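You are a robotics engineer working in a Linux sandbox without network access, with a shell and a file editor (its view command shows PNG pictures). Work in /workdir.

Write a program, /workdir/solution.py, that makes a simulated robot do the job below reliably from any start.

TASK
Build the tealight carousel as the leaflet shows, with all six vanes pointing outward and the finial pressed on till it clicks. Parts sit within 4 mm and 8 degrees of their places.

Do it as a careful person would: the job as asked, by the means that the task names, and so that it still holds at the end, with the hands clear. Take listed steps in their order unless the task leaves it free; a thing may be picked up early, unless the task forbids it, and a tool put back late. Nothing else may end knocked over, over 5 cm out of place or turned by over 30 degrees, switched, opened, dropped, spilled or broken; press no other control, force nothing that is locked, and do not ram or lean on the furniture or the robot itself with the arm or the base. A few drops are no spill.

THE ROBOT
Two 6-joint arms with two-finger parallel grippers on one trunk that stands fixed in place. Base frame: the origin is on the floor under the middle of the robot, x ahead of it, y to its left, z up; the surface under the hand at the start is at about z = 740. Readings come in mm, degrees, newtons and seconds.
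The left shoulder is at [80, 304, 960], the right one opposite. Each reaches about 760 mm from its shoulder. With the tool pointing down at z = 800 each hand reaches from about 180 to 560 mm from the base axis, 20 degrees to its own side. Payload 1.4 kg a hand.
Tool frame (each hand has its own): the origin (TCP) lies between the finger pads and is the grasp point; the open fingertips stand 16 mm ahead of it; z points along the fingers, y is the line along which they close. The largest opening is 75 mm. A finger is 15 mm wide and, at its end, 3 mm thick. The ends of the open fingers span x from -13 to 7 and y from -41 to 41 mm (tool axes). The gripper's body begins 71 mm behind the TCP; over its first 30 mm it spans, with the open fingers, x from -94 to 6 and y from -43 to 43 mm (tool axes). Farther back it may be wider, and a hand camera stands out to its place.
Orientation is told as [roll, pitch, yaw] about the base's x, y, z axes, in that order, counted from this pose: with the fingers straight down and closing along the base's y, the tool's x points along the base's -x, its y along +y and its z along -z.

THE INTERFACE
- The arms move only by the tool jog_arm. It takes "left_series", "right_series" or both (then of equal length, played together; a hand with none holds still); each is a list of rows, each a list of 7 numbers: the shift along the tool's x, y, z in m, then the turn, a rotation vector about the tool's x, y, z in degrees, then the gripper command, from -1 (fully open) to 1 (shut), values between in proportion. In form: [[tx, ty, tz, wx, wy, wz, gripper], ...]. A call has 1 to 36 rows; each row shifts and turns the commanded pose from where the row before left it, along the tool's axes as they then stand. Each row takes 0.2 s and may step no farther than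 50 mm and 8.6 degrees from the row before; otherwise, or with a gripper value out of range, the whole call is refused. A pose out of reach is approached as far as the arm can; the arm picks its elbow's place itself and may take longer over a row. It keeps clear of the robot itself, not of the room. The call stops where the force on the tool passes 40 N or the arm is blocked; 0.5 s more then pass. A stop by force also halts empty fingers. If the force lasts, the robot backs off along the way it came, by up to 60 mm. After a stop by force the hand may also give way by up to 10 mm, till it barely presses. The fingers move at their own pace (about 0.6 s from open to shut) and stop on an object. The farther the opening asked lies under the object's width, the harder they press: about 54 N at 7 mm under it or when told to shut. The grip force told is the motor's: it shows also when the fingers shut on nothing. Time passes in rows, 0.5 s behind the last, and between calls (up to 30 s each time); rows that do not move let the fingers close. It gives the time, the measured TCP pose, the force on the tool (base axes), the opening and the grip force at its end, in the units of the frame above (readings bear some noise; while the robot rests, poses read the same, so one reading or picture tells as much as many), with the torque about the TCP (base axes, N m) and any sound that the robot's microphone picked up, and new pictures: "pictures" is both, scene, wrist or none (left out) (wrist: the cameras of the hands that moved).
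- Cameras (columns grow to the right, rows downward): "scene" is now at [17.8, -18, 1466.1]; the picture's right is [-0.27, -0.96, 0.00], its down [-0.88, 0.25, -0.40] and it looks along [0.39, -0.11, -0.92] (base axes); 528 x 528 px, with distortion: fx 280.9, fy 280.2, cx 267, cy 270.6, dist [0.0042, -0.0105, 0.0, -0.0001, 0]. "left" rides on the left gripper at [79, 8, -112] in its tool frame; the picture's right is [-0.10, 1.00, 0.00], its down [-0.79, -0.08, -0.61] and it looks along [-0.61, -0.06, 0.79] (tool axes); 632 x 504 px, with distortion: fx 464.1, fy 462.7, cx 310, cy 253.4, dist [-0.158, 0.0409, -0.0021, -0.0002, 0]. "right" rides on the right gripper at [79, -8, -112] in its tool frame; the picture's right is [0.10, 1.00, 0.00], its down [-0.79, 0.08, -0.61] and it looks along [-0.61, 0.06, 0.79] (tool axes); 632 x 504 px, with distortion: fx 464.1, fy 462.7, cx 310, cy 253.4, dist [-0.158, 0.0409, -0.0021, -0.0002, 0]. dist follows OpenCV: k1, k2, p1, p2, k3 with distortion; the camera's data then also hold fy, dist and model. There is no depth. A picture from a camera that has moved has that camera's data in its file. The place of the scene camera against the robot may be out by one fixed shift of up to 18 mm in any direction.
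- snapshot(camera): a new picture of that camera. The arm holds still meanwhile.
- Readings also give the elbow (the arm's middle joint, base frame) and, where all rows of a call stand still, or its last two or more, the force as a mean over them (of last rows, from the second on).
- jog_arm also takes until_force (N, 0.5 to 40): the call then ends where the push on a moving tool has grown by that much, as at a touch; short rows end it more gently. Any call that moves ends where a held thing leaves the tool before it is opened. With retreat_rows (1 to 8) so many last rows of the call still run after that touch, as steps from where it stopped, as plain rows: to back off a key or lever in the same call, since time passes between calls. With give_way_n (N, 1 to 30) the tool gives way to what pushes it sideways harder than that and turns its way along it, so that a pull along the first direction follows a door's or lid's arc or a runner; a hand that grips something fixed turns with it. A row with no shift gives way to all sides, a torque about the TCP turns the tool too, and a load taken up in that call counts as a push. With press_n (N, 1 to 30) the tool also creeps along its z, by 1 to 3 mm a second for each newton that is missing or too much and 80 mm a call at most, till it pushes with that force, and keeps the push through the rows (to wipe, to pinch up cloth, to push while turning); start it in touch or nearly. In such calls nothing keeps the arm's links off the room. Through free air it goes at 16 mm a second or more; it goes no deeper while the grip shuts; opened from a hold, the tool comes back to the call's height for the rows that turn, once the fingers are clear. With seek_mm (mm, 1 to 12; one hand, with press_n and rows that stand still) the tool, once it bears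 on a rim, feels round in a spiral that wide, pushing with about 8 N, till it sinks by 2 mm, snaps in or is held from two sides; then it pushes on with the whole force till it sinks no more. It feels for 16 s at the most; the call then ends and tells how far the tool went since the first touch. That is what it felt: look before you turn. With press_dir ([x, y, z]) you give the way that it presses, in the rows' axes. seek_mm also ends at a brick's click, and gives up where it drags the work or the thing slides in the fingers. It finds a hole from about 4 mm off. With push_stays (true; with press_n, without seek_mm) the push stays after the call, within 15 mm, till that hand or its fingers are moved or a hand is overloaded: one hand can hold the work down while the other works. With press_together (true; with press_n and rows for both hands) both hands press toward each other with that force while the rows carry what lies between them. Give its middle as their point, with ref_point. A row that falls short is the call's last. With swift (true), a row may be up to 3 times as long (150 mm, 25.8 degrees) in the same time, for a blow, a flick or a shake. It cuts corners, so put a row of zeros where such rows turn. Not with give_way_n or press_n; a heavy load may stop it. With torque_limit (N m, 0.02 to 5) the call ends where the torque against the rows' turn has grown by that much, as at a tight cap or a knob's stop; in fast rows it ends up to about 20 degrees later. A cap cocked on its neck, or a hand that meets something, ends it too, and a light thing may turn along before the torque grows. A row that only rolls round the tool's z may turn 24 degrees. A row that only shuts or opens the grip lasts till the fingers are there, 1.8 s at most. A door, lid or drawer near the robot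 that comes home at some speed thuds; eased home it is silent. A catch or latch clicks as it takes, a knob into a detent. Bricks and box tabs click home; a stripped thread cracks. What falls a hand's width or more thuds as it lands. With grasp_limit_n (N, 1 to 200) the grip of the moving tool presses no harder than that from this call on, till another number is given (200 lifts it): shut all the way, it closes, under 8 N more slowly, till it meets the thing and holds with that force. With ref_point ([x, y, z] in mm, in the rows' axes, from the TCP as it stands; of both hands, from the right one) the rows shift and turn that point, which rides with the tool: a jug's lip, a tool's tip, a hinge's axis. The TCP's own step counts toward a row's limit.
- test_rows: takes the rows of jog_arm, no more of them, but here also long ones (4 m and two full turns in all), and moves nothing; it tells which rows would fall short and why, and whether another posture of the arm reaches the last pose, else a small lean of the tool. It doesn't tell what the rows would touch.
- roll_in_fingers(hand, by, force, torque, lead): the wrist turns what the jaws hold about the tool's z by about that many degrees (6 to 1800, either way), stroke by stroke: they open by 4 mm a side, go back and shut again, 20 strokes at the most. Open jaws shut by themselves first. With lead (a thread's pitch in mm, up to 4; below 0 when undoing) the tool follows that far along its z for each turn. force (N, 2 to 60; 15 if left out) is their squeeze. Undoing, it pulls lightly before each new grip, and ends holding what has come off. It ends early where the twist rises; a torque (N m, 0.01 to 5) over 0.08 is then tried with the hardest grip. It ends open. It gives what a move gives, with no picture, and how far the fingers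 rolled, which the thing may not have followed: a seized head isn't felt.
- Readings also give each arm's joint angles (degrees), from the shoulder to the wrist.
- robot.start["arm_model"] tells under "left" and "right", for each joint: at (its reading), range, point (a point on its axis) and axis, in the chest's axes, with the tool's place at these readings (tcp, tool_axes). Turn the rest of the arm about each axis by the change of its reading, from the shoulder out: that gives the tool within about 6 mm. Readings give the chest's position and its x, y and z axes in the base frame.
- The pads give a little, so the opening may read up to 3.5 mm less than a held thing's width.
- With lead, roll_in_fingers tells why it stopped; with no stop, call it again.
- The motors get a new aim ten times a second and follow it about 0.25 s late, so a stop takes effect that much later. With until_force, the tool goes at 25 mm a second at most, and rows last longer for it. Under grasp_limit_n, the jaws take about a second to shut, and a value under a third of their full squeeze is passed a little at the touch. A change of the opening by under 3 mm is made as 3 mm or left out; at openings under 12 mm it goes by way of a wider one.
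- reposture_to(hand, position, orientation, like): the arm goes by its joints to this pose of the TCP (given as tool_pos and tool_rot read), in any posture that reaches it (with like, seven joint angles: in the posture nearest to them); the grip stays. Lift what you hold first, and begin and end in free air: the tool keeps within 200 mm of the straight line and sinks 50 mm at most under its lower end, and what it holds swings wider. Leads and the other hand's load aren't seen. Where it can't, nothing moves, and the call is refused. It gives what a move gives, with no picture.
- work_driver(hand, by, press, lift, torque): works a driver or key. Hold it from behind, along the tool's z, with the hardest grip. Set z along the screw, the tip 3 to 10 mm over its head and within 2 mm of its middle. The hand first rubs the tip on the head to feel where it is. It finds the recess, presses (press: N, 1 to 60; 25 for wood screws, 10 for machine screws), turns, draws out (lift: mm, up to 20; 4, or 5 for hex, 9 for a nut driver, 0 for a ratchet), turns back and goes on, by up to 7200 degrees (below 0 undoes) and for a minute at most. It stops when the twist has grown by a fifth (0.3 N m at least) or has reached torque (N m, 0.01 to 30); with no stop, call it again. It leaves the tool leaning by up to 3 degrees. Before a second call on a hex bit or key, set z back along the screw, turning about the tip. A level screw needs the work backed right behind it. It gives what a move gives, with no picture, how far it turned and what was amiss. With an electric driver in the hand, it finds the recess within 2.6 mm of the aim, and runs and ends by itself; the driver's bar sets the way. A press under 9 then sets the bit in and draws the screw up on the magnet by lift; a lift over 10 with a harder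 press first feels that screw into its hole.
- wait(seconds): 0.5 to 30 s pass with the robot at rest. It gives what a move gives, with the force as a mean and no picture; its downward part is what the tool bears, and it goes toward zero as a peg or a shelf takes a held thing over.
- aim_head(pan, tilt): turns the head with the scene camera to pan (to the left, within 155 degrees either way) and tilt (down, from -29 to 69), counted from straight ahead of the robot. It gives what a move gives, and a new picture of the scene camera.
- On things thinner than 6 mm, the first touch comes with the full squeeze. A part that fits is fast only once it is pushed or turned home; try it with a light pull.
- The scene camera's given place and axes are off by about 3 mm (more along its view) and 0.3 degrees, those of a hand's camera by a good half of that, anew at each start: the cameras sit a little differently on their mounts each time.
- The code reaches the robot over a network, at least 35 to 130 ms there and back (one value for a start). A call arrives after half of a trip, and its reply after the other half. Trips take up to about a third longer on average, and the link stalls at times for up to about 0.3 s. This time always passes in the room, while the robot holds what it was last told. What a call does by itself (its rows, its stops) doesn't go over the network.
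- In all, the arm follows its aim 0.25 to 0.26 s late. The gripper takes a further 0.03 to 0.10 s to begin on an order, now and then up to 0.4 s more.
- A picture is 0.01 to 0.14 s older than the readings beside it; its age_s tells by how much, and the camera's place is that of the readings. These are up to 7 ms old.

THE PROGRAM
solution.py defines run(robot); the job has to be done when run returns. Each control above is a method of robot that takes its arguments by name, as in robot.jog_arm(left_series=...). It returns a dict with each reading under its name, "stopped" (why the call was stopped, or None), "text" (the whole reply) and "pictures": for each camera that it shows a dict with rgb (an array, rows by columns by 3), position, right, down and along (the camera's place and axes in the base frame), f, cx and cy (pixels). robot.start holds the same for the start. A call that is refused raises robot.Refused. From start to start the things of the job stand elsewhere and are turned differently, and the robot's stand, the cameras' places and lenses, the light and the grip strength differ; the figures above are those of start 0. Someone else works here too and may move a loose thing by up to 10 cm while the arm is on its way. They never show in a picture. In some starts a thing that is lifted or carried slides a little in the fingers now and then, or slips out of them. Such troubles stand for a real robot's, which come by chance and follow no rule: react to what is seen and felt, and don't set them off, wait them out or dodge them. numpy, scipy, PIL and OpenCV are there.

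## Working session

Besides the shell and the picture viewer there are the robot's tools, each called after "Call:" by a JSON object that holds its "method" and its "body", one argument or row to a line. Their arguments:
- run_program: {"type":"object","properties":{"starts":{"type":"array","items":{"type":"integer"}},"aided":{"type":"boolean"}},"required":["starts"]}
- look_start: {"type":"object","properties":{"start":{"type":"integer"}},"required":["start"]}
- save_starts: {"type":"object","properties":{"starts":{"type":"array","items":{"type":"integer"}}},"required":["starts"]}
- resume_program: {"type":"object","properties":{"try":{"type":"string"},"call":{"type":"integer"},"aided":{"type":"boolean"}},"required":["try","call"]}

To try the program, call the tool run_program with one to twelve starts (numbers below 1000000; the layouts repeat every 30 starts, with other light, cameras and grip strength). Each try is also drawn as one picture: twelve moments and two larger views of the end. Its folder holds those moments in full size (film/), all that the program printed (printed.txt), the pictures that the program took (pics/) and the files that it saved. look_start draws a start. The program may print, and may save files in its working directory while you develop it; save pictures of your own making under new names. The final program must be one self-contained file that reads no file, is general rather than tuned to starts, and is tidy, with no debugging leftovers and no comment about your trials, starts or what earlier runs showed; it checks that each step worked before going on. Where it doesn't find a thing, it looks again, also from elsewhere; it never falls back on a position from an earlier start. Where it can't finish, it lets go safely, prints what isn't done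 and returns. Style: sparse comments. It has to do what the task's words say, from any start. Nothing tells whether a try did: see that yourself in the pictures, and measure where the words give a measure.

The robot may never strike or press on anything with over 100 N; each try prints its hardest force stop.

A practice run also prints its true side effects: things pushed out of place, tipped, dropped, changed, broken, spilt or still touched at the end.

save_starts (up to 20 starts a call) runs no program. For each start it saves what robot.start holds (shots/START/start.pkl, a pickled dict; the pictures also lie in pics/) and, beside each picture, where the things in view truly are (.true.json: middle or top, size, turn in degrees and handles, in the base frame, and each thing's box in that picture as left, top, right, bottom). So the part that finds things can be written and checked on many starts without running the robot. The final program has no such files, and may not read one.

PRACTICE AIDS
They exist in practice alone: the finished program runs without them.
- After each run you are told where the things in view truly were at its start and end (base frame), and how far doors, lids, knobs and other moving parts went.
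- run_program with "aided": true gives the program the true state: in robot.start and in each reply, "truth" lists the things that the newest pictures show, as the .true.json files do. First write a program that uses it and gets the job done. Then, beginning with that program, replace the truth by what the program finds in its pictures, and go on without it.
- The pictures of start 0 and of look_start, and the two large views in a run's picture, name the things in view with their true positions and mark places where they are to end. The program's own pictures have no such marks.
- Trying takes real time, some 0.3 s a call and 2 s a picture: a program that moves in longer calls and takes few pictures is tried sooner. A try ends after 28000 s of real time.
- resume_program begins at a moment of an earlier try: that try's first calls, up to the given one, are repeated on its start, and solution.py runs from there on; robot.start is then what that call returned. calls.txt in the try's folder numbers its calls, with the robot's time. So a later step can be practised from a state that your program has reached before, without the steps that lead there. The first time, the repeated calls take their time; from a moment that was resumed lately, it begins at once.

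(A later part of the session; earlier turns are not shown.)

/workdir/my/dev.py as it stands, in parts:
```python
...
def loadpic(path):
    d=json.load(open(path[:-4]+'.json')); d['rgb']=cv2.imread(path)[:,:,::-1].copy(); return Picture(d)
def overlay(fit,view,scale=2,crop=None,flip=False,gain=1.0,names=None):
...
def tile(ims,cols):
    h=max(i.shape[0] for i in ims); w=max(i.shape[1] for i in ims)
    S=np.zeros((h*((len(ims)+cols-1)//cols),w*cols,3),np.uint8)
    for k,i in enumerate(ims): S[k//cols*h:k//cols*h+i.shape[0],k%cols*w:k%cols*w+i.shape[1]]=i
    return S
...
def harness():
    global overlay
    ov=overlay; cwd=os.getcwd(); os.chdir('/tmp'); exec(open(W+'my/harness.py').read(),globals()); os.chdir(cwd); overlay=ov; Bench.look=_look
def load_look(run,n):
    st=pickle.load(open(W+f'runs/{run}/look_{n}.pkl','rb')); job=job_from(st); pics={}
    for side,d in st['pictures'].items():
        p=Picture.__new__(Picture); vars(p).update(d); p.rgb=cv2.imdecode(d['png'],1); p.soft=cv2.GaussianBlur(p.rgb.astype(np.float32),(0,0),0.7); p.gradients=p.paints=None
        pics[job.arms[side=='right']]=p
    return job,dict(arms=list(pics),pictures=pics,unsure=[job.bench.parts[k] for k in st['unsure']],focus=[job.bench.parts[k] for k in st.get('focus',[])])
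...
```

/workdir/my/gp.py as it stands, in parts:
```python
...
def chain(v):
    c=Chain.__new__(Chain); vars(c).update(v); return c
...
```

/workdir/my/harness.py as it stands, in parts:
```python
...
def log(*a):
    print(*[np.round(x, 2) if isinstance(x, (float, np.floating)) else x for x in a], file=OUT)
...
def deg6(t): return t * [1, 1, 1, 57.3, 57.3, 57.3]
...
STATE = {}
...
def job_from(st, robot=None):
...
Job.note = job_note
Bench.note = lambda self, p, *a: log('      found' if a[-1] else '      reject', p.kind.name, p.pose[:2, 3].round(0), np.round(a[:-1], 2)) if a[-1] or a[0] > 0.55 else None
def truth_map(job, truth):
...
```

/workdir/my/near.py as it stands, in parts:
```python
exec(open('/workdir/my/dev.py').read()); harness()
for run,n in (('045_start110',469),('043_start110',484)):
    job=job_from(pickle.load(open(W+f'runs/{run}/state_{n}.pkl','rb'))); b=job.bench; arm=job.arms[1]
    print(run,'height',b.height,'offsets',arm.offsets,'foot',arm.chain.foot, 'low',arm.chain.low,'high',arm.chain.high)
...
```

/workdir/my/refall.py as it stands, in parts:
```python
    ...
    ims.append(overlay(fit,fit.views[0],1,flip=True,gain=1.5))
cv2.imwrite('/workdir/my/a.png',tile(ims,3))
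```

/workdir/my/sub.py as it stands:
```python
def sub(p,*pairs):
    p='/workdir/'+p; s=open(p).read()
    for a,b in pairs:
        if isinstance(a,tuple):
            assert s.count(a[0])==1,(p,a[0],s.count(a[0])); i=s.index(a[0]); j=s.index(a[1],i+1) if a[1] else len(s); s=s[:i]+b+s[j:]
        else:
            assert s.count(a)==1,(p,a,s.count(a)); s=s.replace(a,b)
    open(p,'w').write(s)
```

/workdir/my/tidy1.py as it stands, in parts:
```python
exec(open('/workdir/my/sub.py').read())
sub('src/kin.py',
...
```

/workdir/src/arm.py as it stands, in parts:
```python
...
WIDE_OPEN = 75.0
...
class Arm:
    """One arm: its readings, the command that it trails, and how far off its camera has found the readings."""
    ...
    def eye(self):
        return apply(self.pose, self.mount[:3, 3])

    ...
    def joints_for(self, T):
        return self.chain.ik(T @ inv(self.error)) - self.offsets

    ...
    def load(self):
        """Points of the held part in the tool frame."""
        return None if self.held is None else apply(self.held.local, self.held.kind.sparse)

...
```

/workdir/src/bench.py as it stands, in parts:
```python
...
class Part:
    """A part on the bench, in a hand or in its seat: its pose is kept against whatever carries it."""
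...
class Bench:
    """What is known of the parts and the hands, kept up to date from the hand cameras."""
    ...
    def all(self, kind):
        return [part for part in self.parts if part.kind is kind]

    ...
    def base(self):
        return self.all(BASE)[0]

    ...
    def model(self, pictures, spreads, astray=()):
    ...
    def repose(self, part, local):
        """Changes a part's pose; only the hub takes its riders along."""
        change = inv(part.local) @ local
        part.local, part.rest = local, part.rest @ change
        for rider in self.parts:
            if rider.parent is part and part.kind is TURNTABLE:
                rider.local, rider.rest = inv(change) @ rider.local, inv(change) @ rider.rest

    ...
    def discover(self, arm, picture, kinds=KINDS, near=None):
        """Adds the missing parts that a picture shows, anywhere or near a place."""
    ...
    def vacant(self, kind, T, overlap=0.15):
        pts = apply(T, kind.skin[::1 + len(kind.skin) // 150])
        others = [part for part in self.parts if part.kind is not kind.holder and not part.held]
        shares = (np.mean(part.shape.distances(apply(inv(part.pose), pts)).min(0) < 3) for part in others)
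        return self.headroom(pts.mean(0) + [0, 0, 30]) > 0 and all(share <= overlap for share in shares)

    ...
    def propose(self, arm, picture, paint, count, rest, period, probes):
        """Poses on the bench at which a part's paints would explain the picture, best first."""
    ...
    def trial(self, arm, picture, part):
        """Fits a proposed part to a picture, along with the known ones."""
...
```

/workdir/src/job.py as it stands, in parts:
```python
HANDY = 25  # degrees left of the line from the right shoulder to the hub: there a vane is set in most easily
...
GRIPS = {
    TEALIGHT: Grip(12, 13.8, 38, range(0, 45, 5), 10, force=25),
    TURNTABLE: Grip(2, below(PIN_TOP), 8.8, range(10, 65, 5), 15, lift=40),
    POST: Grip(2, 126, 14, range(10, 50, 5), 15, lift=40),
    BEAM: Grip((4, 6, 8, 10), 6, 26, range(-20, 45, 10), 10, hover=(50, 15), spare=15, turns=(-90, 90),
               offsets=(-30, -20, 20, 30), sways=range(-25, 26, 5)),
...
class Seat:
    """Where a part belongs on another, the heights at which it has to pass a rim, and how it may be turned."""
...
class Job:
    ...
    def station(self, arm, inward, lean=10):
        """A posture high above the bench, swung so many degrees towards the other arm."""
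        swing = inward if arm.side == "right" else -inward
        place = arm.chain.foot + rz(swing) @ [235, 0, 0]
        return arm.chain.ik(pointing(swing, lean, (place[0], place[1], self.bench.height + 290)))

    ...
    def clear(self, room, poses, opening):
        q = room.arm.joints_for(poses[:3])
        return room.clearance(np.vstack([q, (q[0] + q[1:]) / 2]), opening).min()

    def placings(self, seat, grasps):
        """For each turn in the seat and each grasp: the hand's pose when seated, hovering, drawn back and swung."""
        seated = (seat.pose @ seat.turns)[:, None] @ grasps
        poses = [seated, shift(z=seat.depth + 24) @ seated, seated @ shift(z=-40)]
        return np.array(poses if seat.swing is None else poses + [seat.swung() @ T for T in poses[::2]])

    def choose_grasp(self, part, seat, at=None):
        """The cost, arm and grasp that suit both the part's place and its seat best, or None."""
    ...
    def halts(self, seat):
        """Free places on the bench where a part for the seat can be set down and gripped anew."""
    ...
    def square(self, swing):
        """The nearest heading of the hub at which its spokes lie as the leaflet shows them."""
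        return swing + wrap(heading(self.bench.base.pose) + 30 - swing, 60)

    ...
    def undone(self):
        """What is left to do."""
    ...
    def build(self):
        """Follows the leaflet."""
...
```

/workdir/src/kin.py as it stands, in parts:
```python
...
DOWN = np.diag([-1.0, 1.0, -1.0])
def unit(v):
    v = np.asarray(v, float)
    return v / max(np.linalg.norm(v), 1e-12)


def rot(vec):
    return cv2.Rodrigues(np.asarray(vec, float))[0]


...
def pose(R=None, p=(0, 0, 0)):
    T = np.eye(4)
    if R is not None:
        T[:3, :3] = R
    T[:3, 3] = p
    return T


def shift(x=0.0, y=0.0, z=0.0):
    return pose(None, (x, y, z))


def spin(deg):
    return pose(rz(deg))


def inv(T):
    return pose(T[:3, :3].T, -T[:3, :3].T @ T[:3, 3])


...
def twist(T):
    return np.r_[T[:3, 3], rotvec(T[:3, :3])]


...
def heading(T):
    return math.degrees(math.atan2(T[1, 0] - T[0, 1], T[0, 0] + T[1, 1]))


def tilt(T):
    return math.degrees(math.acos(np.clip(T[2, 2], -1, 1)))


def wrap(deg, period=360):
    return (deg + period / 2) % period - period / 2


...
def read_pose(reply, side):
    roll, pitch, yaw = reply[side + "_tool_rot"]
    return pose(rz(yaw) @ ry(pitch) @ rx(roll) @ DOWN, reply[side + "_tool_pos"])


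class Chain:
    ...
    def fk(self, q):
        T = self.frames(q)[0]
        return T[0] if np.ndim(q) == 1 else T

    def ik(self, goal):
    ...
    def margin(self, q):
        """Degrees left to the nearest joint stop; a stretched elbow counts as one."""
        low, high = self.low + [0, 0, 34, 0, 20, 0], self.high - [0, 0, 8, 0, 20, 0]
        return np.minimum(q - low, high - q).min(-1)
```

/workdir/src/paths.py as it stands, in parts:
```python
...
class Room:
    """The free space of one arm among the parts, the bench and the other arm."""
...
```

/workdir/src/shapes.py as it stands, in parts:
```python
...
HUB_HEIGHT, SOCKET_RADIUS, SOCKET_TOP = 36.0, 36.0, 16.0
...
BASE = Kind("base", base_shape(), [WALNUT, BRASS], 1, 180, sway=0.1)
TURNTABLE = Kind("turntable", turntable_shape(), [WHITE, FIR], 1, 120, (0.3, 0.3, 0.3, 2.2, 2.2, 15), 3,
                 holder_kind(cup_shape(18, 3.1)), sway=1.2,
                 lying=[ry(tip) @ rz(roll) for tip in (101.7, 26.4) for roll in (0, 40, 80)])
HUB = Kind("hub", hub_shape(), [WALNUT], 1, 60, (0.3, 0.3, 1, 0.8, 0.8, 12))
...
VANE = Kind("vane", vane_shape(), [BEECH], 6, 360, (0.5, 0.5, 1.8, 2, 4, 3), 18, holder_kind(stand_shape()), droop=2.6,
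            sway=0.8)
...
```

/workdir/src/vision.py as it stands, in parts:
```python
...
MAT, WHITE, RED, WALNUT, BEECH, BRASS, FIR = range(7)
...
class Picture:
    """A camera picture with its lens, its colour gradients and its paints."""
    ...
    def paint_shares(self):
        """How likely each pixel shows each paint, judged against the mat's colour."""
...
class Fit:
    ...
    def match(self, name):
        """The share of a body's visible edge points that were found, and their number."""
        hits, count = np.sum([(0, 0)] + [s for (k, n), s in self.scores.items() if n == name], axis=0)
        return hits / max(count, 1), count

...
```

```bash
cd /workdir && cat > my/near2.py <<'EOF'
exec(open('/workdir/my/dev.py').read()); harness()
run,n='045_start110',605
for off in (-6,-2,3):
  for drift in (-8,-4,0,4,8):
    job=job_from(pickle.load(open(W+f'runs/{run}/state_{n}.pkl','rb'))); b=job.bench; arm=job.arms[1]
    hub=b.all(HUB)[0]; tt=b.all(TURNTABLE)[0]
    x,y,_=b.base.pose[:3,3]-arm.chain.foot; handy=math.degrees(math.atan2(y,x))+HANDY
    vanes=[v for v in b.all(VANE) if v.seated]
    turn=[t for t in range(0,360,60) if all(abs(wrap(heading(v.local)-t))>30 for v in vanes)][0]
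    b.repose(tt,tt.local@spin(drift-job.drift()))
    b.repose(hub,hub.local@spin(off-wrap(heading(hub.pose)+turn-handy)))
    swing=job.square(handy-turn-22-job.drift())+job.drift()
    seat=Seat(VANE,hub,spin(turn)@shift(SOCKET_RADIUS,0,SOCKET_TOP),[15.6],(0,),swing=swing)
    part=[v for v in b.all(VANE) if v.loose][0]
    pl=job.placings(seat,GRIPS[VANE].poses)
    q=arm.joints_for(pl).reshape(len(pl),-1,6)
    room=Room(b,arm,[part],alone=True)
    print('off',off,'drift',drift,'handy',round(handy,1),'by',round(wrap(swing-heading(hub.pose)),1),'margins',arm.chain.margin(q).min(0).round(0),'clear',np.round([job.clear(room,pl[:,0,k],25) for k in range(9)],0))
    if off==-2 and drift==0:
        print(arm.chain.margin(q)); print(q[:,4])
        for halt in job.halts(seat):
            f=job.choose_grasp(part,halt); s=job.choose_grasp(part,seat,halt.pose)
            print('   halt',halt.pose[:3,3],f and round(f[0],1),s and (round(s[0],1),round(tilt(s[2]@pose(DOWN)))))
EOF
python3 my/near2.py
```

```text
off -6 drift -8 handy 44.1 by -15.9 margins [-22.  -8.   3.  12.  20.  28.  35.  42.  50.] clear [8. 8. 8. 7. 7. 7. 6. 6. 6.]
off -6 drift -4 handy 44.1 by -11.9 margins [-22.  -8.   3.  12.  20.  28.  35.  42.  50.] clear [8. 8. 8. 7. 7. 7. 6. 6. 6.]
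off -6 drift 0 handy 44.1 by -7.9 margins [-22.  -8.   3.  12.  20.  28.  35.  42.  50.] clear [8. 8. 8. 7. 7. 7. 6. 6. 6.]
off -6 drift 4 handy 44.1 by -3.9 margins [-22.  -8.   3.  12.  20.  28.  35.  42.  50.] clear [8. 8. 8. 7. 7. 7. 6. 6. 6.]
off -6 drift 8 handy 44.1 by 0.1 margins [-22.  -8.   3.  12.  20.  28.  35.  42.  50.] clear [8. 8. 8. 7. 7. 7. 6. 6. 6.]
off -2 drift -8 handy 44.1 by -19.9 margins [-22.  -8.   3.  11.  19.  27.  34.  41.  48.] clear [8. 8. 8. 7. 7. 7. 6. 6. 6.]
off -2 drift -4 handy 44.1 by -15.9 margins [-22.  -8.   3.  11.  19.  27.  34.  41.  48.] clear [8. 8. 8. 7. 7. 7. 6. 6. 6.]
off -2 drift 0 handy 44.1 by -11.9 margins [-22.  -8.   3.  11.  19.  27.  34.  41.  48.] clear [8. 8. 8. 7. 7. 7. 6. 6. 6.]
[[ -3.28   5.97  14.08  21.67  28.96  36.11  43.22  50.37  49.09]
 [-21.67  -7.66   2.82  11.42  19.28  26.78  34.09  41.35  48.65]
 [-21.76  -6.21   4.32  12.99  20.89  28.38  35.67  42.89  47.72]
 [ -4.42   5.75  14.47  22.55  30.31  37.9   45.42  52.95  57.31]
 [-21.46  -6.75   4.75  14.01  22.41  30.38  38.11  45.75  53.38]]
[[ 19.57  18.17  81.14  59.04  80.28 -20.39]
 [ 19.57  19.72  69.91  68.72  80.28 -20.39]
 [ 18.69  16.3   75.06  67.11  79.98 -21.22]
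 [ 19.11  17.94  81.57  57.69  84.06  -9.54]
 [ 18.64  15.82  75.82  65.59  83.89  -9.99]]
   halt [ 388.19 -357.86  767.77] 10.7 (np.float64(8.2), 20)
   halt [ 388.53 -438.72  767.44] 12.2 (np.float64(10.2), 20)
   halt [ 388.79 -519.06  767.4 ] 13.6 (np.float64(11.9), 20)
   halt [ 263.2  -358.63  767.5 ] 12.6 None
   halt [ 263.49 -439.02  767.49] 14.5 None
off -2 drift 4 handy 44.1 by -7.9 margins [-22.  -8.   3.  11.  19.  27.  34.  41.  48.] clear [8. 8. 8. 7. 7. 7. 6. 6. 6.]
off -2 drift 8 handy 44.1 by -3.9 margins [-22.  -8.   3.  11.  19.  27.  34.  41.  48.] clear [8. 8. 8. 7. 7. 7. 6. 6. 6.]
off 3 drift -8 handy 44.1 by -24.9 margins [-22.  -7.   3.  11.  18.  26.  33.  40.  44.] clear [8. 8. 8. 7. 7. 7. 6. 6. 6.]
off 3 drift -4 handy 44.1 by -20.9 margins [-22.  -7.   3.  11.  18.  26.  33.  40.  44.] clear [8. 8. 8. 7. 7. 7. 6. 6. 6.]
off 3 drift 0 handy 44.1 by -16.9 margins [-22.  -7.   3.  11.  18.  26.  33.  40.  44.] clear [8. 8. 8. 7. 7. 7. 6. 6. 6.]
off 3 drift 4 handy 44.1 by -12.9 margins [-22.  -7.   3.  11.  18.  26.  33.  40.  44.] clear [8. 8. 8. 7. 7. 7. 6. 6. 6.]
off 3 drift 8 handy 44.1 by -8.9 margins [-22.  -7.   3.  11.  18.  26.  33.  40.  44.] clear [8. 8. 8. 7. 7. 7. 6. 6. 6.]
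```

```bash
cd /workdir && ls runs/047_start200/pics | wc -l; ls runs/047_start200/pics | tail -12; cat runs/047_start200/pics/$(ls runs/047_start200/pics | grep json | tail -1); head -5 runs/047_start200/calls.txt; cat my/raw.py; for s in 200 201 202 203 204 205 206 207 208 209 210 211; do echo -n "$s: "; ls runs/047_start$s/pics | grep -c png; done
```

```text
692
781_right.json
781_right.png
782_left.json
782_left.png
784_right.json
784_right.png
785_left.json
785_left.png
788_right.json
788_right.png
789_left.json
789_left.png
{"position": [279.5, 117.7, 1115.3], "right": [0.9001, 0.4346, 0.0339], "down": [0.1485, -0.3787, 0.9135], "along": [0.4098, -0.8171, -0.4054], "f": 464.1, "cx": 310.0, "cy": 253.4, "fy": 462.7, "dist": [-0.158, 0.0409, -0.0021, -0.0002, 0], "model": "radial", "age_s": 0.037}1 2.9 s jog_arm
2 3.0 s snapshot
3 6.0 s jog_arm
4 6.1 s snapshot
5 9.1 s jog_arm
exec(open('/workdir/my/dev.py').read()); harness()
ims=[]
for a in sys.argv[1:]:
    run,n=a.split(':'); job,k=load_look(run,int(n))
    ims+=[np.clip(p.rgb[::-1,::-1,::-1]*1.2,0,255).astype(np.uint8) for p in k['pictures'].values()]
cv2.imwrite(W+'my/a.png',tile(ims,min(3,len(ims))))
200: 346
201: 274
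202: 322
203: 320
204: 328
205: 396
206: 298
207: 285
208: 335
209: 299
210: 310
211: 296
```

```bash
cd /workdir && cat > my/sheet.py <<'EOF'
import sys,glob,cv2,numpy as np
run,a,b,side,step=sys.argv[1],int(sys.argv[2]),int(sys.argv[3]),sys.argv[4],int(sys.argv[5])
fs=[f for f in sorted(glob.glob(f'/workdir/runs/{run}/pics/*{side}.png')) if a<=int(f.split('/')[-1][:3])<=b][::step][:20]
ims=[]
for f in fs:
    im=cv2.resize(cv2.imread(f)[::-1,::-1],None,fx=0.5,fy=0.5,interpolation=cv2.INTER_AREA).copy(); cv2.putText(im,f.split('/')[-1][:5],(4,16),0,0.55,(0,255,255),2); ims.append(im)
h,w=ims[0].shape[:2]; cols=5
S=np.zeros((h*((len(ims)+cols-1)//cols),w*cols,3),np.uint8)
for k,i in enumerate(ims): S[k//cols*h:k//cols*h+h,k%cols*w:k%cols*w+w]=i
cv2.imwrite('/workdir/my/a.png',S)
EOF
python3 my/sheet.py 047_start200 620 790 right 3
```

```text
(no output)
```

View /workdir/my/a.png

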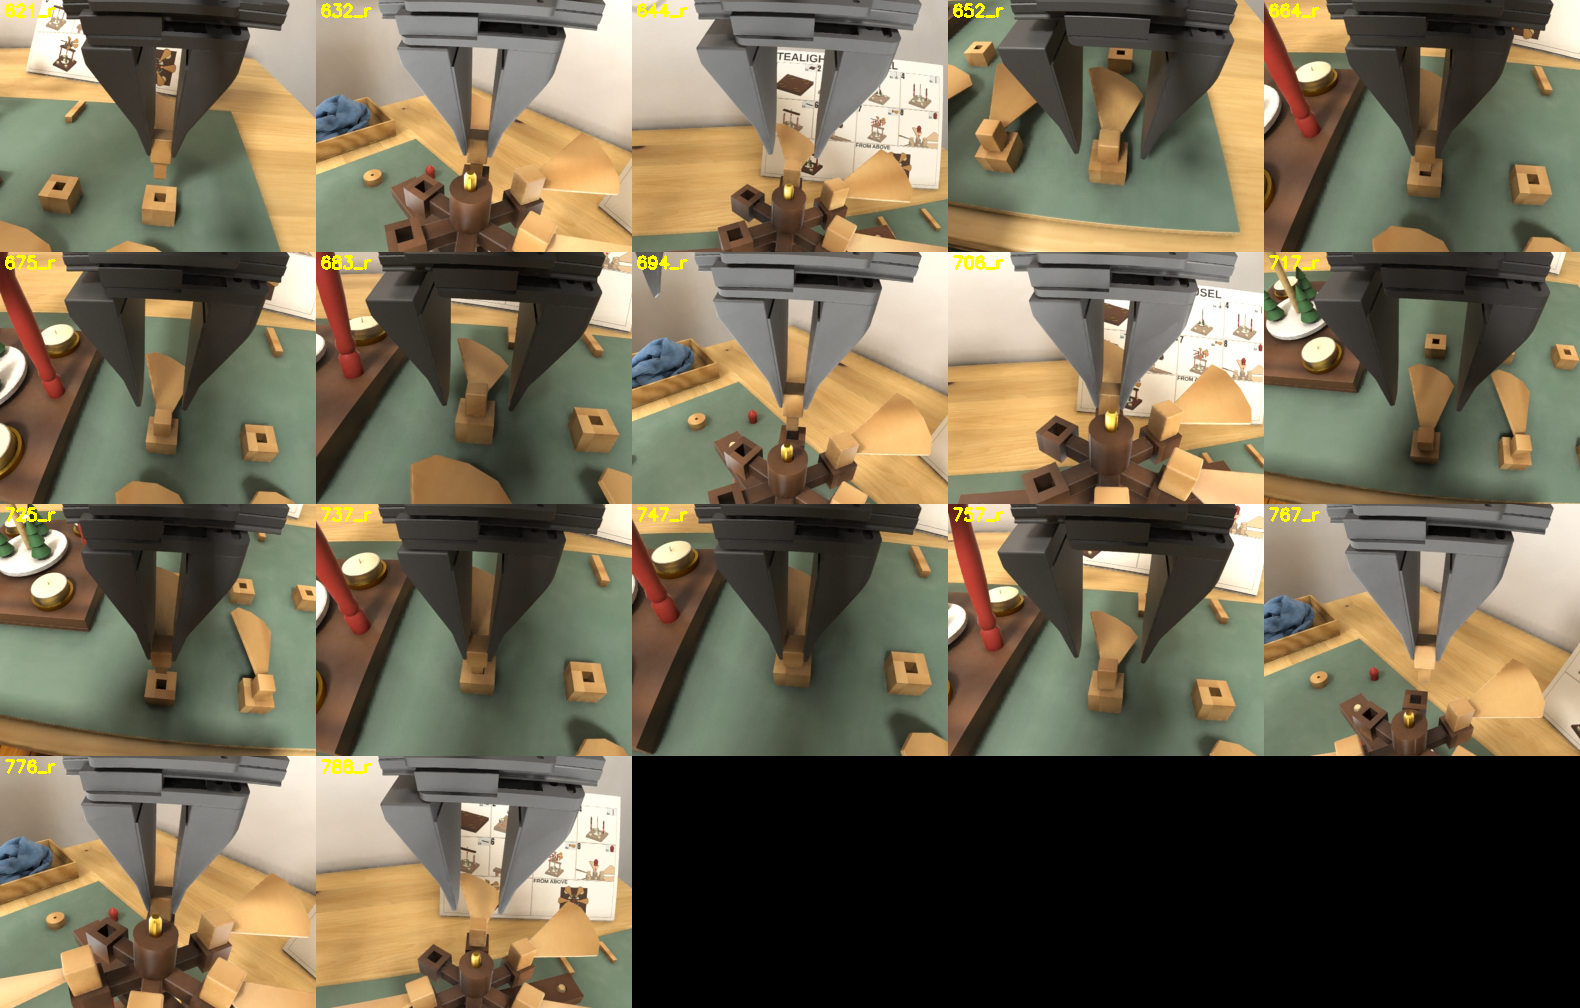

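Call:
{"method": "save_starts", "body": {
  "starts": [200]
}}

```text
shots/200: start.pkl, pics/000_scene.true.json, pics/000_right.true.json, pics/000_left.true.json
```

```bash
cd /workdir && ls runs/047_start200/pics | head -12; ls shots/200 shots/200/pics
```

```text
000_left.json
000_left.png
000_right.json
000_right.png
000_scene.json
000_scene.png
002_right.json
002_right.png
005_right.json
005_right.png
007_right.json
007_right.png
shots/200:
pics
start.pkl

shots/200/pics:
000_left.json
000_left.png
000_left.true.json
000_right.json
000_right.png
000_right.true.json
000_scene.json
000_scene.png
000_scene.true.json
```

```bash
cd /workdir && cat > my/replay.py <<'EOF'
"""forced replay of an unaided try from its saved pictures: replay.py RUN"""
import sys,os,glob,pickle,json
run=sys.argv[1]; S=run.split('start')[-1]; SRC=sys.argv[2] if len(sys.argv)>2 else 'src'
os.makedirs(f'/workdir/runs/rp_start{S}',exist_ok=True); os.chdir(f'/workdir/runs/rp_start{S}')
for f in ['kin','vision','shapes','arm','bench','paths','job']: exec(open(f'/workdir/{SRC}/{f}.py').read())
exec(open('/workdir/my/harness.py').read())
def data(path):
    d=json.load(open(path[:-4]+'.json')); d['rgb']=cv2.imread(path)[:,:,::-1].copy(); return d
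start=pickle.load(open(f'/workdir/shots/{S}/start.pkl','rb'))
P=f'/workdir/runs/{run}/pics/'
for side in ('left','right'): start['pictures'][side]=data(P+f'000_{side}.png')
files=[f for f in sorted(glob.glob(P+'*.png'),key=lambda f:int(os.path.basename(f).split('_')[0])) if not os.path.basename(f).startswith('000')]
nominal={s:inv(read_pose(start,s))@Picture(start['pictures'][s]).read for s in ('left','right')}
class Fake:
    Refused=type('Refused',(Exception,),{})
    def __init__(s): s.start,s.n,s.t,s.k=start,0,0,0
robot=Fake()
def setq(arm,q): arm.q=np.array(q); arm.read=arm.chain.fk(arm.q); arm.aim=arm.q.copy()
Arm.send=lambda self,aims,**k: None
Arm.rest_at=lambda self,aims,goal: setq(self,goal)
def press(self,*a): return True
Arm.press=press
Arm.reach=lambda self,T,*a,**k: setq(self,self.joints_for(T)) or True
_grab=Job.grab
def grab(self,part,arm,grasp): arm.wanted=GRIPS[part.kind].width; return _grab(self,part,arm,grasp)
Job.grab=grab
def fingers(self,opening,**k):
    self.grip=float(np.clip(1-2*opening/WIDE_OPEN,-1,1)); self.opening=opening if opening else self.wanted-1.0
Arm.fingers=fingers
def picture(self):
    f=files[robot.k]; robot.k+=1; robot.n=int(os.path.basename(f).split('_')[0])
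    if self.side not in os.path.basename(f): log('DIVERGED',f); raise SystemExit('diverged at '+f)
    p=Picture(data(f)); T=p.read@inv(nominal[self.side])
    d=np.linalg.norm((T-self.read)[:3,3])
    if d>12: log('   JUMP',os.path.basename(f),d)
    setq(self,self.chain.ik(T)); return p
Arm.picture=picture
job=STATE['job']=Job(robot)
try: job.build()
except Trouble as t: log('FAILED',t); print('FAILED',t)
print(job.undone(),robot.k,len(files))
EOF
time timeout 570 python3 my/replay.py 047_start200; grep -E "STEP|JUMP|DIVERGED|TROUBLE|GRASP" runs/rp_start200/out.txt | head -60
```

```text
   JUMP 041_right.png 13.08
   JUMP 045_right.png 379.45
   JUMP 047_right.png 502.87
   JUMP 054_right.png 587.8
DIVERGED /workdir/runs/047_start200/pics/058_right.pngdiverged at /workdir/runs/047_start200/pics/058_right.png

real	0m35.044s
user	1m0.405s
sys	0m0.423s
```

```bash
cd /workdir && cut -c1-220 runs/rp_start200/out.txt | head -90; sed -n 1,60p runs/047_start200/calls.txt | awk '{printf "%s:%s:%s ", $1,$2,substr($4,1,1)}'; ls runs/047_start200/pics | grep png | head -32 | tr '\n' ' '
```

```text
  look 2 r 0/0 d=0.0mm,0.0° 0.0s
      found base [ 433. -186.] [  0.13 652.     0.06   0.65]
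    survey right 25.0 ['base', 'turntable', 'hub', 'beam', 'post', 'tealight', 'vane', 'finial'] [] 
  look 5 r 0/0 d=0.0mm,0.0° 0.0s
    survey right 0.0 ['base', 'turntable', 'hub', 'beam', 'post', 'tealight', 'vane', 'finial'] [] 
  look 7 r 0/0 d=0.0mm,0.0° 0.0s
    survey right -25.0 ['base', 'turntable', 'hub', 'beam', 'post', 'tealight', 'vane', 'finial'] [] 
  look 10 r 0/0 d=0.0mm,0.0° 0.0s
    survey right -48.0 ['base', 'turntable', 'hub', 'beam', 'post', 'tealight', 'vane', 'finial'] [] 
  look 12 l 0/0 d=0.0mm,0.0° 0.0s
      found base [ 430. -173.] [  0.94 353.     0.9    0.72]
      found turntable [430. 163.] [  0.86 415.     0.82   0.67]
      found hub [467.  29.] [  0.93 282.     0.91   0.75]
      found beam [ 565. -395.] [  0.94 101.     0.89   0.83]
      found post [265. 138.] [  0.87 124.     0.84   0.74]
      found post [305. 187.] [  0.26 119.     0.23   0.3 ]
      found post [308. 111.] [ 0.31 88.    0.23  0.  ]
      found post [470. 122.] [  0.08 105.     0.06   0.17]
      found tealight [277.  57.] [ 0.71 79.    0.65  0.99]
      found tealight [348.  61.] [ 0.92 50.    0.83  0.97]
      found tealight [352. -11.] [ 0.92 72.    0.83  0.94]
      found tealight [280. -13.] [ 0.84 75.    0.7   0.94]
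      found vane [492. 267.] [  0.35 111.     0.17   0.92]
      found vane [396. 264.] [ 0.12 83.    0.07  0.88]
      found vane [213.  32.] [ 0.37 98.    0.16  0.65]
      found vane [210.  80.] [  0.24 125.     0.11   0.57]
      found vane [ 230. -310.] [ 0.23 81.    0.12  0.62]
      found vane [377. 253.] [ 0.53 43.    0.32  0.92]
      found vane [218. -64.] [  0.26 126.     0.14   0.62]
      found vane [ 221. -118.] [  0.32 120.     0.12   0.62]
      found vane [ 234. -359.] [ 0.26 72.    0.13  0.64]
      found vane [ 235. -384.] [ 0.3  70.    0.28  0.62]
    survey left -45.0 ['post', 'vane', 'finial'] ['turntable', 'hub', 'beam', 'post', 'tealight', 'tealight', 'tealight', 'tealight'] 
  look 15 l 1159/1309 d=2.7mm,0.4° 0.6s
      found post [265. 197.] [ 0.89 99.    0.87  0.67]
      found vane [211.  -0.] [ 0.31 97.    0.15  0.68]
      found vane [210.  45.] [  0.36 106.     0.1    0.65]
      found vane [211.  29.] [ 0.01 90.    0.03  0.7 ]
      found vane [209.  19.] [ 0.33 89.    0.1   0.71]
      found vane [210.  69.] [  0.28 120.     0.14   0.56]
      found vane [213. -26.] [ 0.34 97.    0.19  0.59]
      found vane [348. 328.] [  0.32 118.     0.32   0.81]
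      found vane [323. 260.] [  0.13 120.     0.08   0.86]
      found vane [392. 334.] [  0.28 133.     0.21   0.9 ]
      found vane [523. 313.] [ 0.36 74.    0.32  0.92]
      found finial [532.  92.] [ 1.   14.    1.    0.83]
    survey left -20.0 ['vane'] ['post', 'finial'] 
  look 18 l 788/876 d=2.5mm,0.3° 0.4s
      found vane [393. 337.] [  0.28 120.     0.18   0.86]
      found vane [555. 135.] [ 0.34 59.    0.04  0.84]
      found vane [556.  59.] [ 0.44 59.    0.23  0.91]
      found vane [362. 314.] [  0.21 115.     0.16   0.78]
      found vane [533.  78.] [ 0.17 52.    0.15  0.83]
      found vane [428. 316.] [  0.   122.     0.01   0.88]
      found vane [538. 128.] [ 0.31 74.    0.24  0.6 ]
      found vane [539.  74.] [ 0.22 50.    0.17  0.81]
      found vane [369. 264.] [  0.15 141.     0.1    0.88]
      found vane [340. 264.] [  0.   122.     0.01   0.82]
    survey left 5.0 ['vane'] [] 
  look 21 r 1446/1547 d=10.8mm,2.8° 1.4s
      found vane [206.  55.] [ 0.31 89.    0.17  0.61]
      found vane [208. 149.] [ 0.37 71.    0.14  0.79]
      found vane [206.  45.] [  0.37 124.     0.23   0.64]
      found vane [206.  30.] [ 0.3  71.    0.19  0.69]
      found vane [208. 118.] [ 0.33 84.    0.25  0.47]
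      found vane [205.   8.] [  0.27 125.     0.14   0.56]
      found vane [208.  89.] [  0.25 100.     0.12   0.65]
      found vane [205.  77.] [  0.23 128.     0.17   0.51]
      found vane [207. -17.] [ 0.39 93.    0.24  0.55]
      found vane [205. 157.] [  0.39 121.     0.27   0.55]
    survey right 37.0 ['vane'] [] 
  look 24 r 1341/1400 d=4.7mm,0.3° 0.5s
      found vane [ 390. -355.] [ 0.84 93.    0.79  0.89]
      found vane [ 395. -444.] [ 0.83 72.    0.8   0.82]
      found vane [ 485. -378.] [  0.04 109.     0.02   0.  ]
    survey right 12.0 ['vane'] ['vane', 'vane'] 
  look 26 r 717/761 d=3.2mm,0.4° 0.4s
      found vane [ 391. -520.] [  0.98 127.     0.97   0.87]
      found vane [ 512. -521.] [ 0.41 88.    0.35  0.77]
      found vane [ 405. -588.] [  0.11 115.     0.08   0.87]
      found vane [ 408. -552.] [  0.11 133.     0.08   0.  ]
    survey right -13.0 ['vane'] ['vane'] 
  look 29 r 594/641 d=3.0mm,0.5° 0.4s
      found vane [ 275. -538.] [ 0.38 78.    0.34  0.77]
      found vane [ 271. -521.] [ 0.97 68.    0.9   0.9 ]
      found vane [ 368. -515.] [  0.32 101.     0.27   0.  ]
    survey right -36.0 ['vane'] ['vane'] 
  look 32 l 1401/1595 d=5.6mm,0.9° post4:0.46/67 0.8s
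      found vane [204. -41.] [ 0.34 88.    0.19  0.63]
      found vane [ 203. -207.] [ 0.34 86.    0.3   0.29]
1:2.9:j 2:3.0:s 3:6.0:j 4:6.1:s 5:9.1:j 6:9.2:s 7:12.1:j 8:12.2:s 9:16.0:j 10:16.1:s 11:24.1:j 12:24.2:s 13:31.0:j 14:31.1:s 15:38.8:j 16:38.9:s 17:45.0:j 18:45.1:s 19:49.3:j 20:49.4:s 21:53.0:j 22:53.1:s 23:58.8:j 24:58.9:s 25:65.4:j 26:65.5:s 27:72.1:j 28:72.2:s 29:79.5:j 30:79.6:s 31:83.7:j 32:87.7:j 33:87.8:s 34:91.3:j 35:91.4:s 36:96.2:j 37:100.8:j 38:105.6:j 39:110.4:j 40:110.5:s 41:113.0:j 42:115.8:j 43:115.8:s 44:121.1:j 45:128.4:j 46:128.5:s 47:128.6:s 48:135.7:j 49:140.3:j 50:140.4:s 51:140.5:s 52:145.7:j 53:145.8:s 54:145.9:s 55:148.8:j 56:149.0:s 57:149.1:s 58:150.6:j 59:153.4:j 60:153.5:s 000_left.png 000_right.png 000_scene.png 002_right.png 005_right.png 007_right.png 010_right.png 012_left.png 015_left.png 018_left.png 021_right.png 024_right.png 026_right.png 029_right.png 032_left.png 035_left.png 038_left.png 041_right.png 045_right.png 047_right.png 054_right.png 058_right.png 063_right.png 064_left.png 068_right.png 069_left.png 072_right.png 073_left.png 075_right.png 076_left.png 080_right.png 081_left.png 
```

```bash
cd /workdir && python3 - <<'EOF'
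exec(open('/workdir/my/sub.py').read())
sub('my/harness.py',("""Bench.note = lambda self, p, *a: log('      found' if a[-1] else '      reject', p.kind.name, p.pose[:2, 3].round(0), np.round(a[:-1], 2)) if a[-1] or a[0] > 0.55 else None""",
"""Bench.note = lambda self, p, *a: log('      found' if a[0] > 0.55 and a[1] > 12 and a[2] > 0.4 and min(a[3:]) > 0.55 else '      reject', p.kind.name, p.pose[:2, 3].round(0), round(heading(p.pose)), np.round(a, 2)) if a[0] > 0.5 else None"""))
EOF
timeout 570 python3 my/replay.py 047_start200; cut -c1-200 runs/rp_start200/out.txt | sed -n 20,70p; python3 my/sheet.py 047_start200 1 41 '' 1
```

```text
    survey left -45.0 ['post', 'vane', 'finial'] ['turntable', 'hub', 'beam', 'post', 'tealight', 'tealight', 'tealight', 'tealight'] 
  look 15 l 1159/1309 d=2.7mm,0.4° 0.6s
      found post [265. 197.] 0 [ 0.89 99.    0.87  0.67  1.  ]
      found finial [532.  92.] 0 [ 1.   14.    1.    0.83  0.67]
    survey left -20.0 ['vane'] ['post', 'finial'] 
  look 18 l 788/876 d=2.5mm,0.3° 0.5s
    survey left 5.0 ['vane'] [] 
  look 21 r 1446/1547 d=10.8mm,2.8° 1.3s
    survey right 37.0 ['vane'] [] 
  look 24 r 1341/1400 d=4.7mm,0.3° 0.5s
      found vane [ 390. -355.] -1 [ 0.84 93.    0.79  0.89  1.  ]
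      found vane [ 395. -444.] 9 [ 0.83 72.    0.8   0.82  1.  ]
    survey right 12.0 ['vane'] ['vane', 'vane'] 
  look 26 r 717/761 d=3.2mm,0.4° 0.4s
      found vane [ 391. -520.] 7 [  0.98 127.     0.97   0.87   1.  ]
    survey right -13.0 ['vane'] ['vane'] 
  look 29 r 594/641 d=3.0mm,0.5° 0.4s
      found vane [ 271. -521.] 6 [ 0.97 68.    0.9   0.9   1.  ]
    survey right -36.0 ['vane'] ['vane'] 
  look 32 l 1401/1595 d=5.6mm,0.9° post4:0.46/67 0.7s
    survey left -57.0 ['vane'] ['vane'] 
  look 35 l 1462/1623 d=2.6mm,0.4° post9:0.39/31 0.7s
    survey left -32.0 ['vane'] ['vane'] 
  look 38 l 955/1022 d=1.4mm,0.5° 0.6s
    survey left -7.0 ['vane'] ['vane'] 
   JUMP 041_right.png 13.08
  look 41 r 1560/1678 d=8.5mm,0.7° 0.7s
      found vane [ 267. -364.] 5 [ 0.88 67.    0.84  0.81  1.  ]
    survey right 13.0 ['vane'] ['vane', 'vane'] 
   JUMP 045_right.png 379.45
  look 45 r 1048/1310 d=7.5mm,0.9° tealight6:0.51/74 0.8s
    survey right -12.0 ['vane'] ['vane', 'vane'] 
   JUMP 047_right.png 502.87
  look 47 r 795/1039 d=1.0mm,0.4° tealight6:0.58/81 0.5s
    survey right -37.0 ['vane'] ['vane', 'vane'] 
   JUMP 054_right.png 587.8
  look 54 r 610/848 d=0.8mm,0.3° tealight6:0.46/71 0.5s
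    survey right -60.0 ['vane'] ['vane', 'vane'] 
DIVERGED /workdir/runs/047_start200/pics/058_right.pngdiverged at /workdir/runs/047_start200/pics/058_right.png
```

View /workdir/my/a.png

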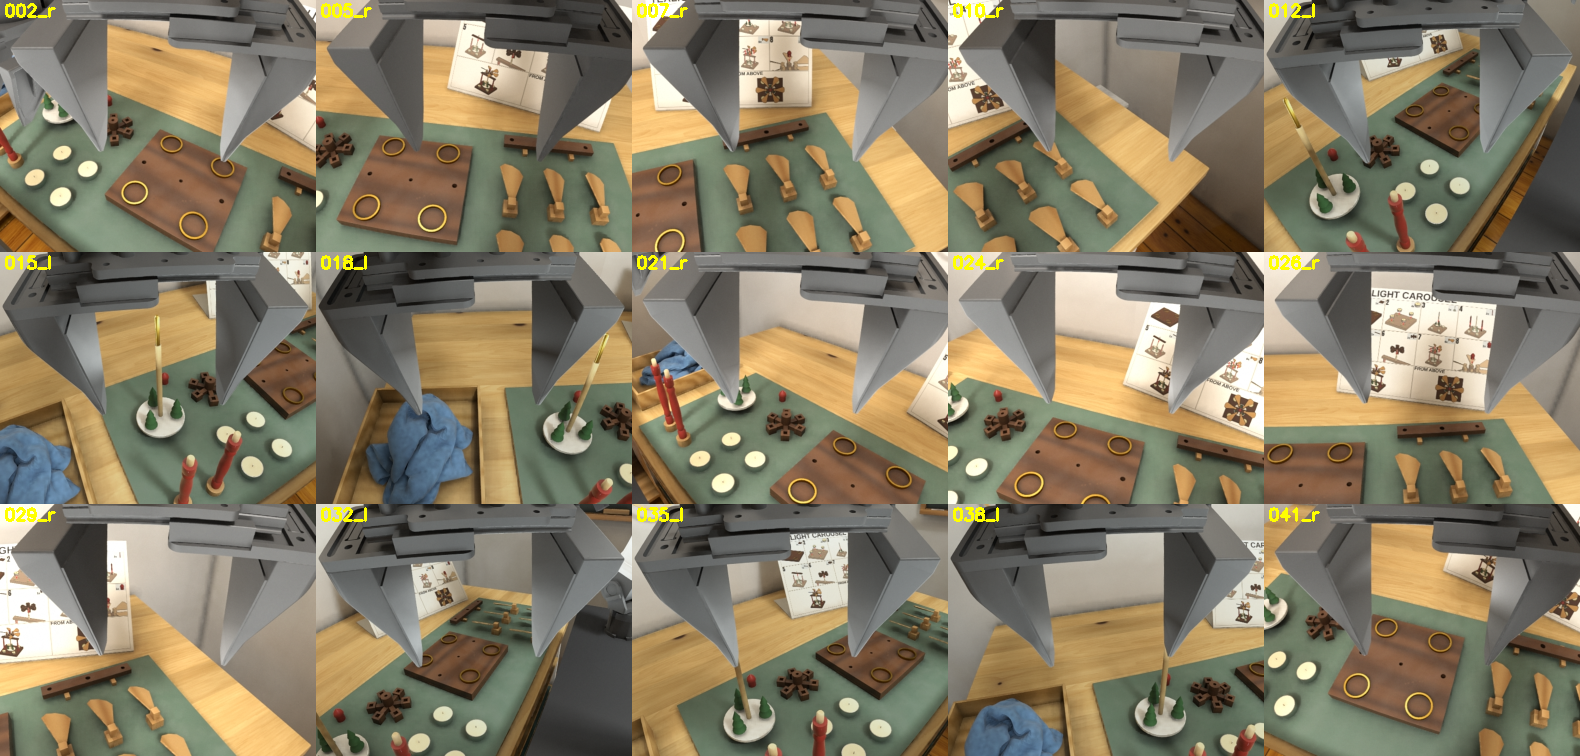

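```bash
cd /workdir && cat > my/basefail.py <<'EOF'
exec(open('/workdir/my/dev.py').read()); harness()
ims=[]
for n in (2,5):
    job,k=load_look('rp_start200',n); b=job.bench; arm=k['arms'][0]; pic=k['pictures'][arm]
    Ts=b.propose(arm,pic,BASE.paint,1,*BASE.rests[0]); print(n,[(T[:3,3].round(0),round(heading(T))) for T in Ts],[b.vacant(BASE,T) for T in Ts])
    sh=pic.paint_shares()
    ims.append(np.dstack([sh[MAT],sh[BRASS],sh[WALNUT]])[::-1,::-1]*255)
    for T in Ts[:1]:
        part=Part(BASE,T); b.parts.append(part); f0=b.model({arm:pic},{}); b.parts.pop(); ims.append(overlay(f0,f0.views[0],1,flip=True))
        fit=b.trial(arm,pic,part); print(fit.match(part),fit.poses[part][:3,3],deg6(twist(inv(arm.pose)@fit.poses[arm]))); ims.append(overlay(fit,fit.views[0],1,flip=True))
cv2.imwrite(W+'my/a.png',tile([np.uint8(i) for i in ims],3))
EOF
python3 my/basefail.py
```

```text
2 [(array([ 433., -186.,  745.]), 61)] [True]
(np.float64(0.1273006134969325), np.int64(652)) [ 433.38 -186.35  745.  ] [ 0.  0.  0. -0.  0. -0.]
5 [] []
```

View /workdir/my/a.png

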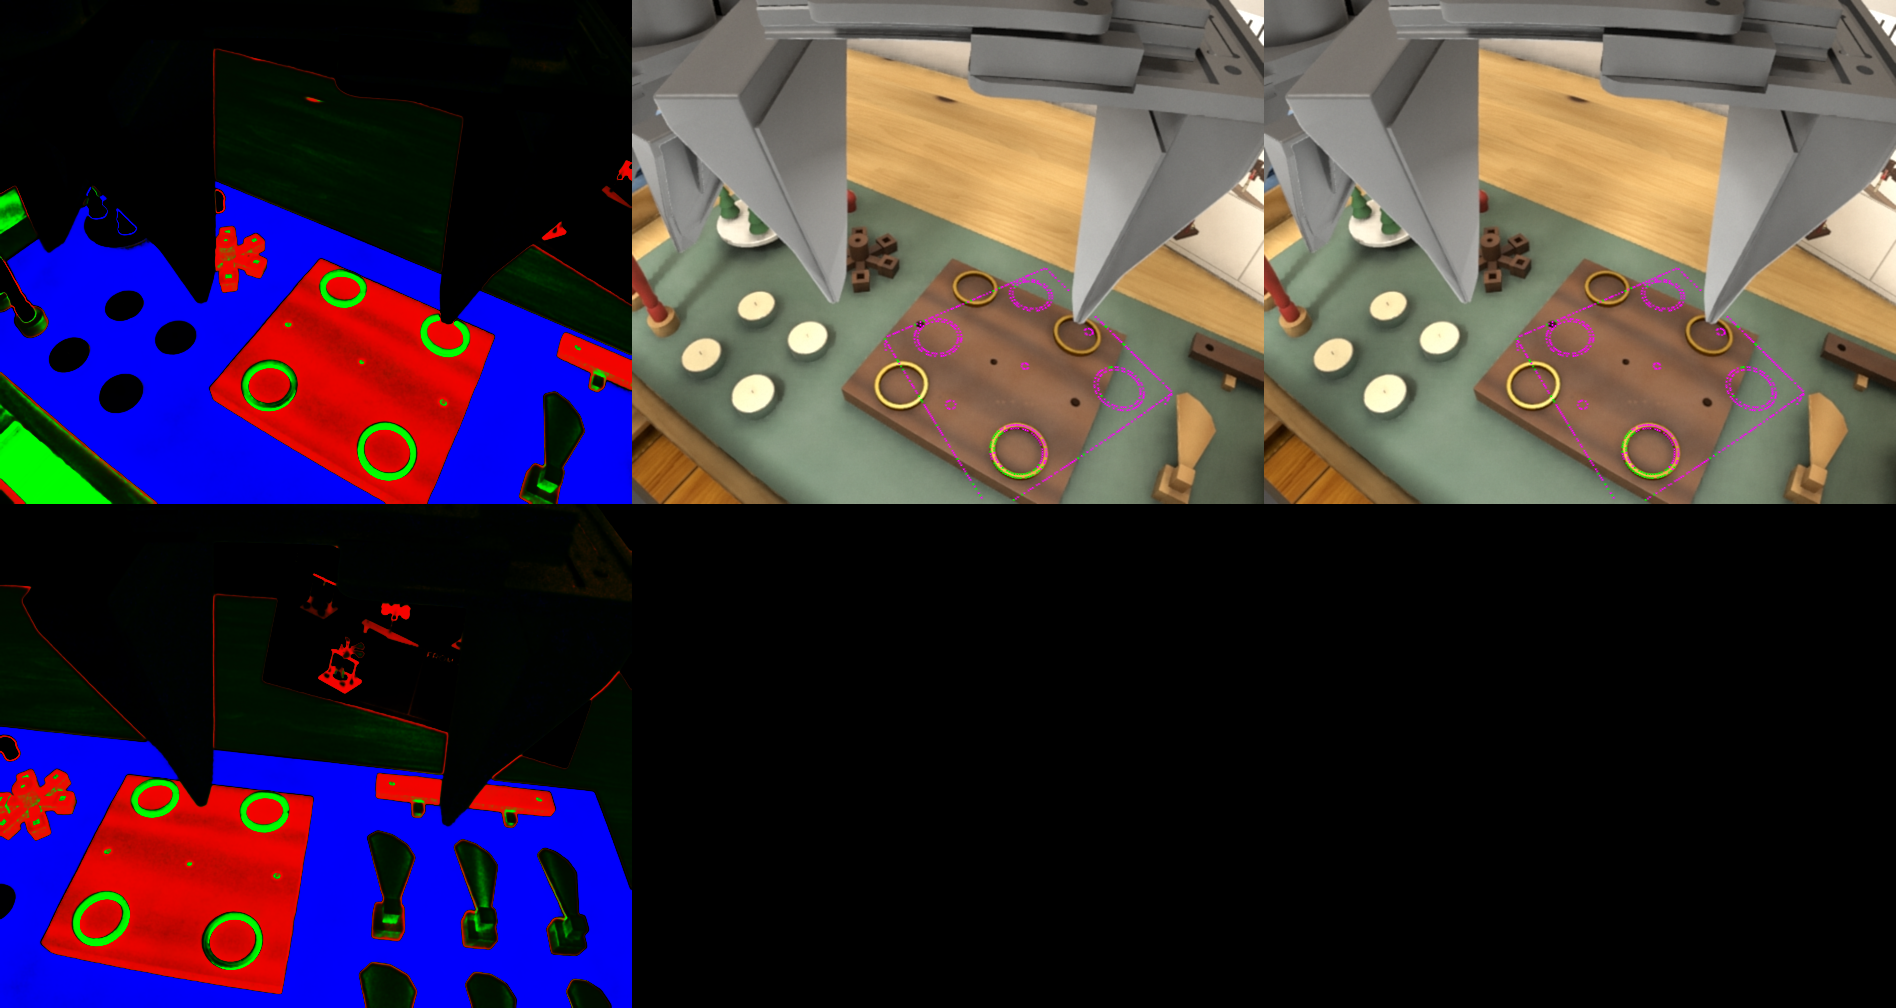

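```bash
cd /workdir && cat > my/basetest.py <<'EOF'
exec(open('/workdir/my/dev.py').read()); harness()
cv2.setNumThreads(1)
start=pickle.load(open(W+'shots/200/start.pkl','rb'))
class R: pass
r=R(); r.start=start
nominal={s:inv(read_pose(start,s))@Picture(start['pictures'][s]).read for s in ('left','right')}
proto=Job(r)
files=[]
for d in sorted(glob.glob(W+'runs/04[3-9]_start*')):
    fs=sorted(f for f in glob.glob(d+'/pics/0[01]*_right.png') if '000_' not in f)
    files+=fs[:2]
part_of=int(sys.argv[1]); err=float(sys.argv[2]); rng=np.random.default_rng(part_of)
ok=[];t0=time.time()
for f in files[part_of::2] if len(sys.argv)<4 else files[part_of::int(sys.argv[3])]:
    pic=loadpic(f); arm=proto.arms[1]; arm.mount=nominal['right']; arm.offsets=np.zeros(6); arm.error=np.eye(4); arm.seen_at=None
    T=pic.read@inv(nominal['right']); arm.q=arm.chain.ik(T); arm.read=T
    arm.error=pose(rot(np.radians(err)*unit(rng.normal(size=3))),unit(rng.normal(size=3))*err*2)
    proto.arms[0].q=proto.station(proto.arms[0],-25)
    b=Bench(proto.arms); b.discover(arm,pic,[BASE])
    ok.append(bool(b.parts))
    if not b.parts: print('miss',f[14:])
print(sum(ok),len(ok),f'{(time.time()-t0)/len(ok):.1f}s')
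EOF
(python3 my/basetest.py 0 0 > /tmp/a0.txt & python3 my/basetest.py 1 0 > /tmp/a1.txt; wait; cat /tmp/a0.txt /tmp/a1.txt; python3 my/basetest.py 0 3 | tail -1 & python3 my/basetest.py 1 3 | tail -1; wait)
```

```text
miss 043_start23/pics/002_right.png
miss 045_start23/pics/002_right.png
miss 046_start121/pics/003_right.png
miss 047_start205/pics/003_right.png
36 40 0.3s
miss 043_start110/pics/005_right.png
miss 045_start110/pics/005_right.png
miss 045_start23/pics/005_right.png
miss 047_start200/pics/005_right.png
miss 047_start205/pics/005_right.png
35 40 0.3s
32 40 0.3s
36 40 0.3s
```

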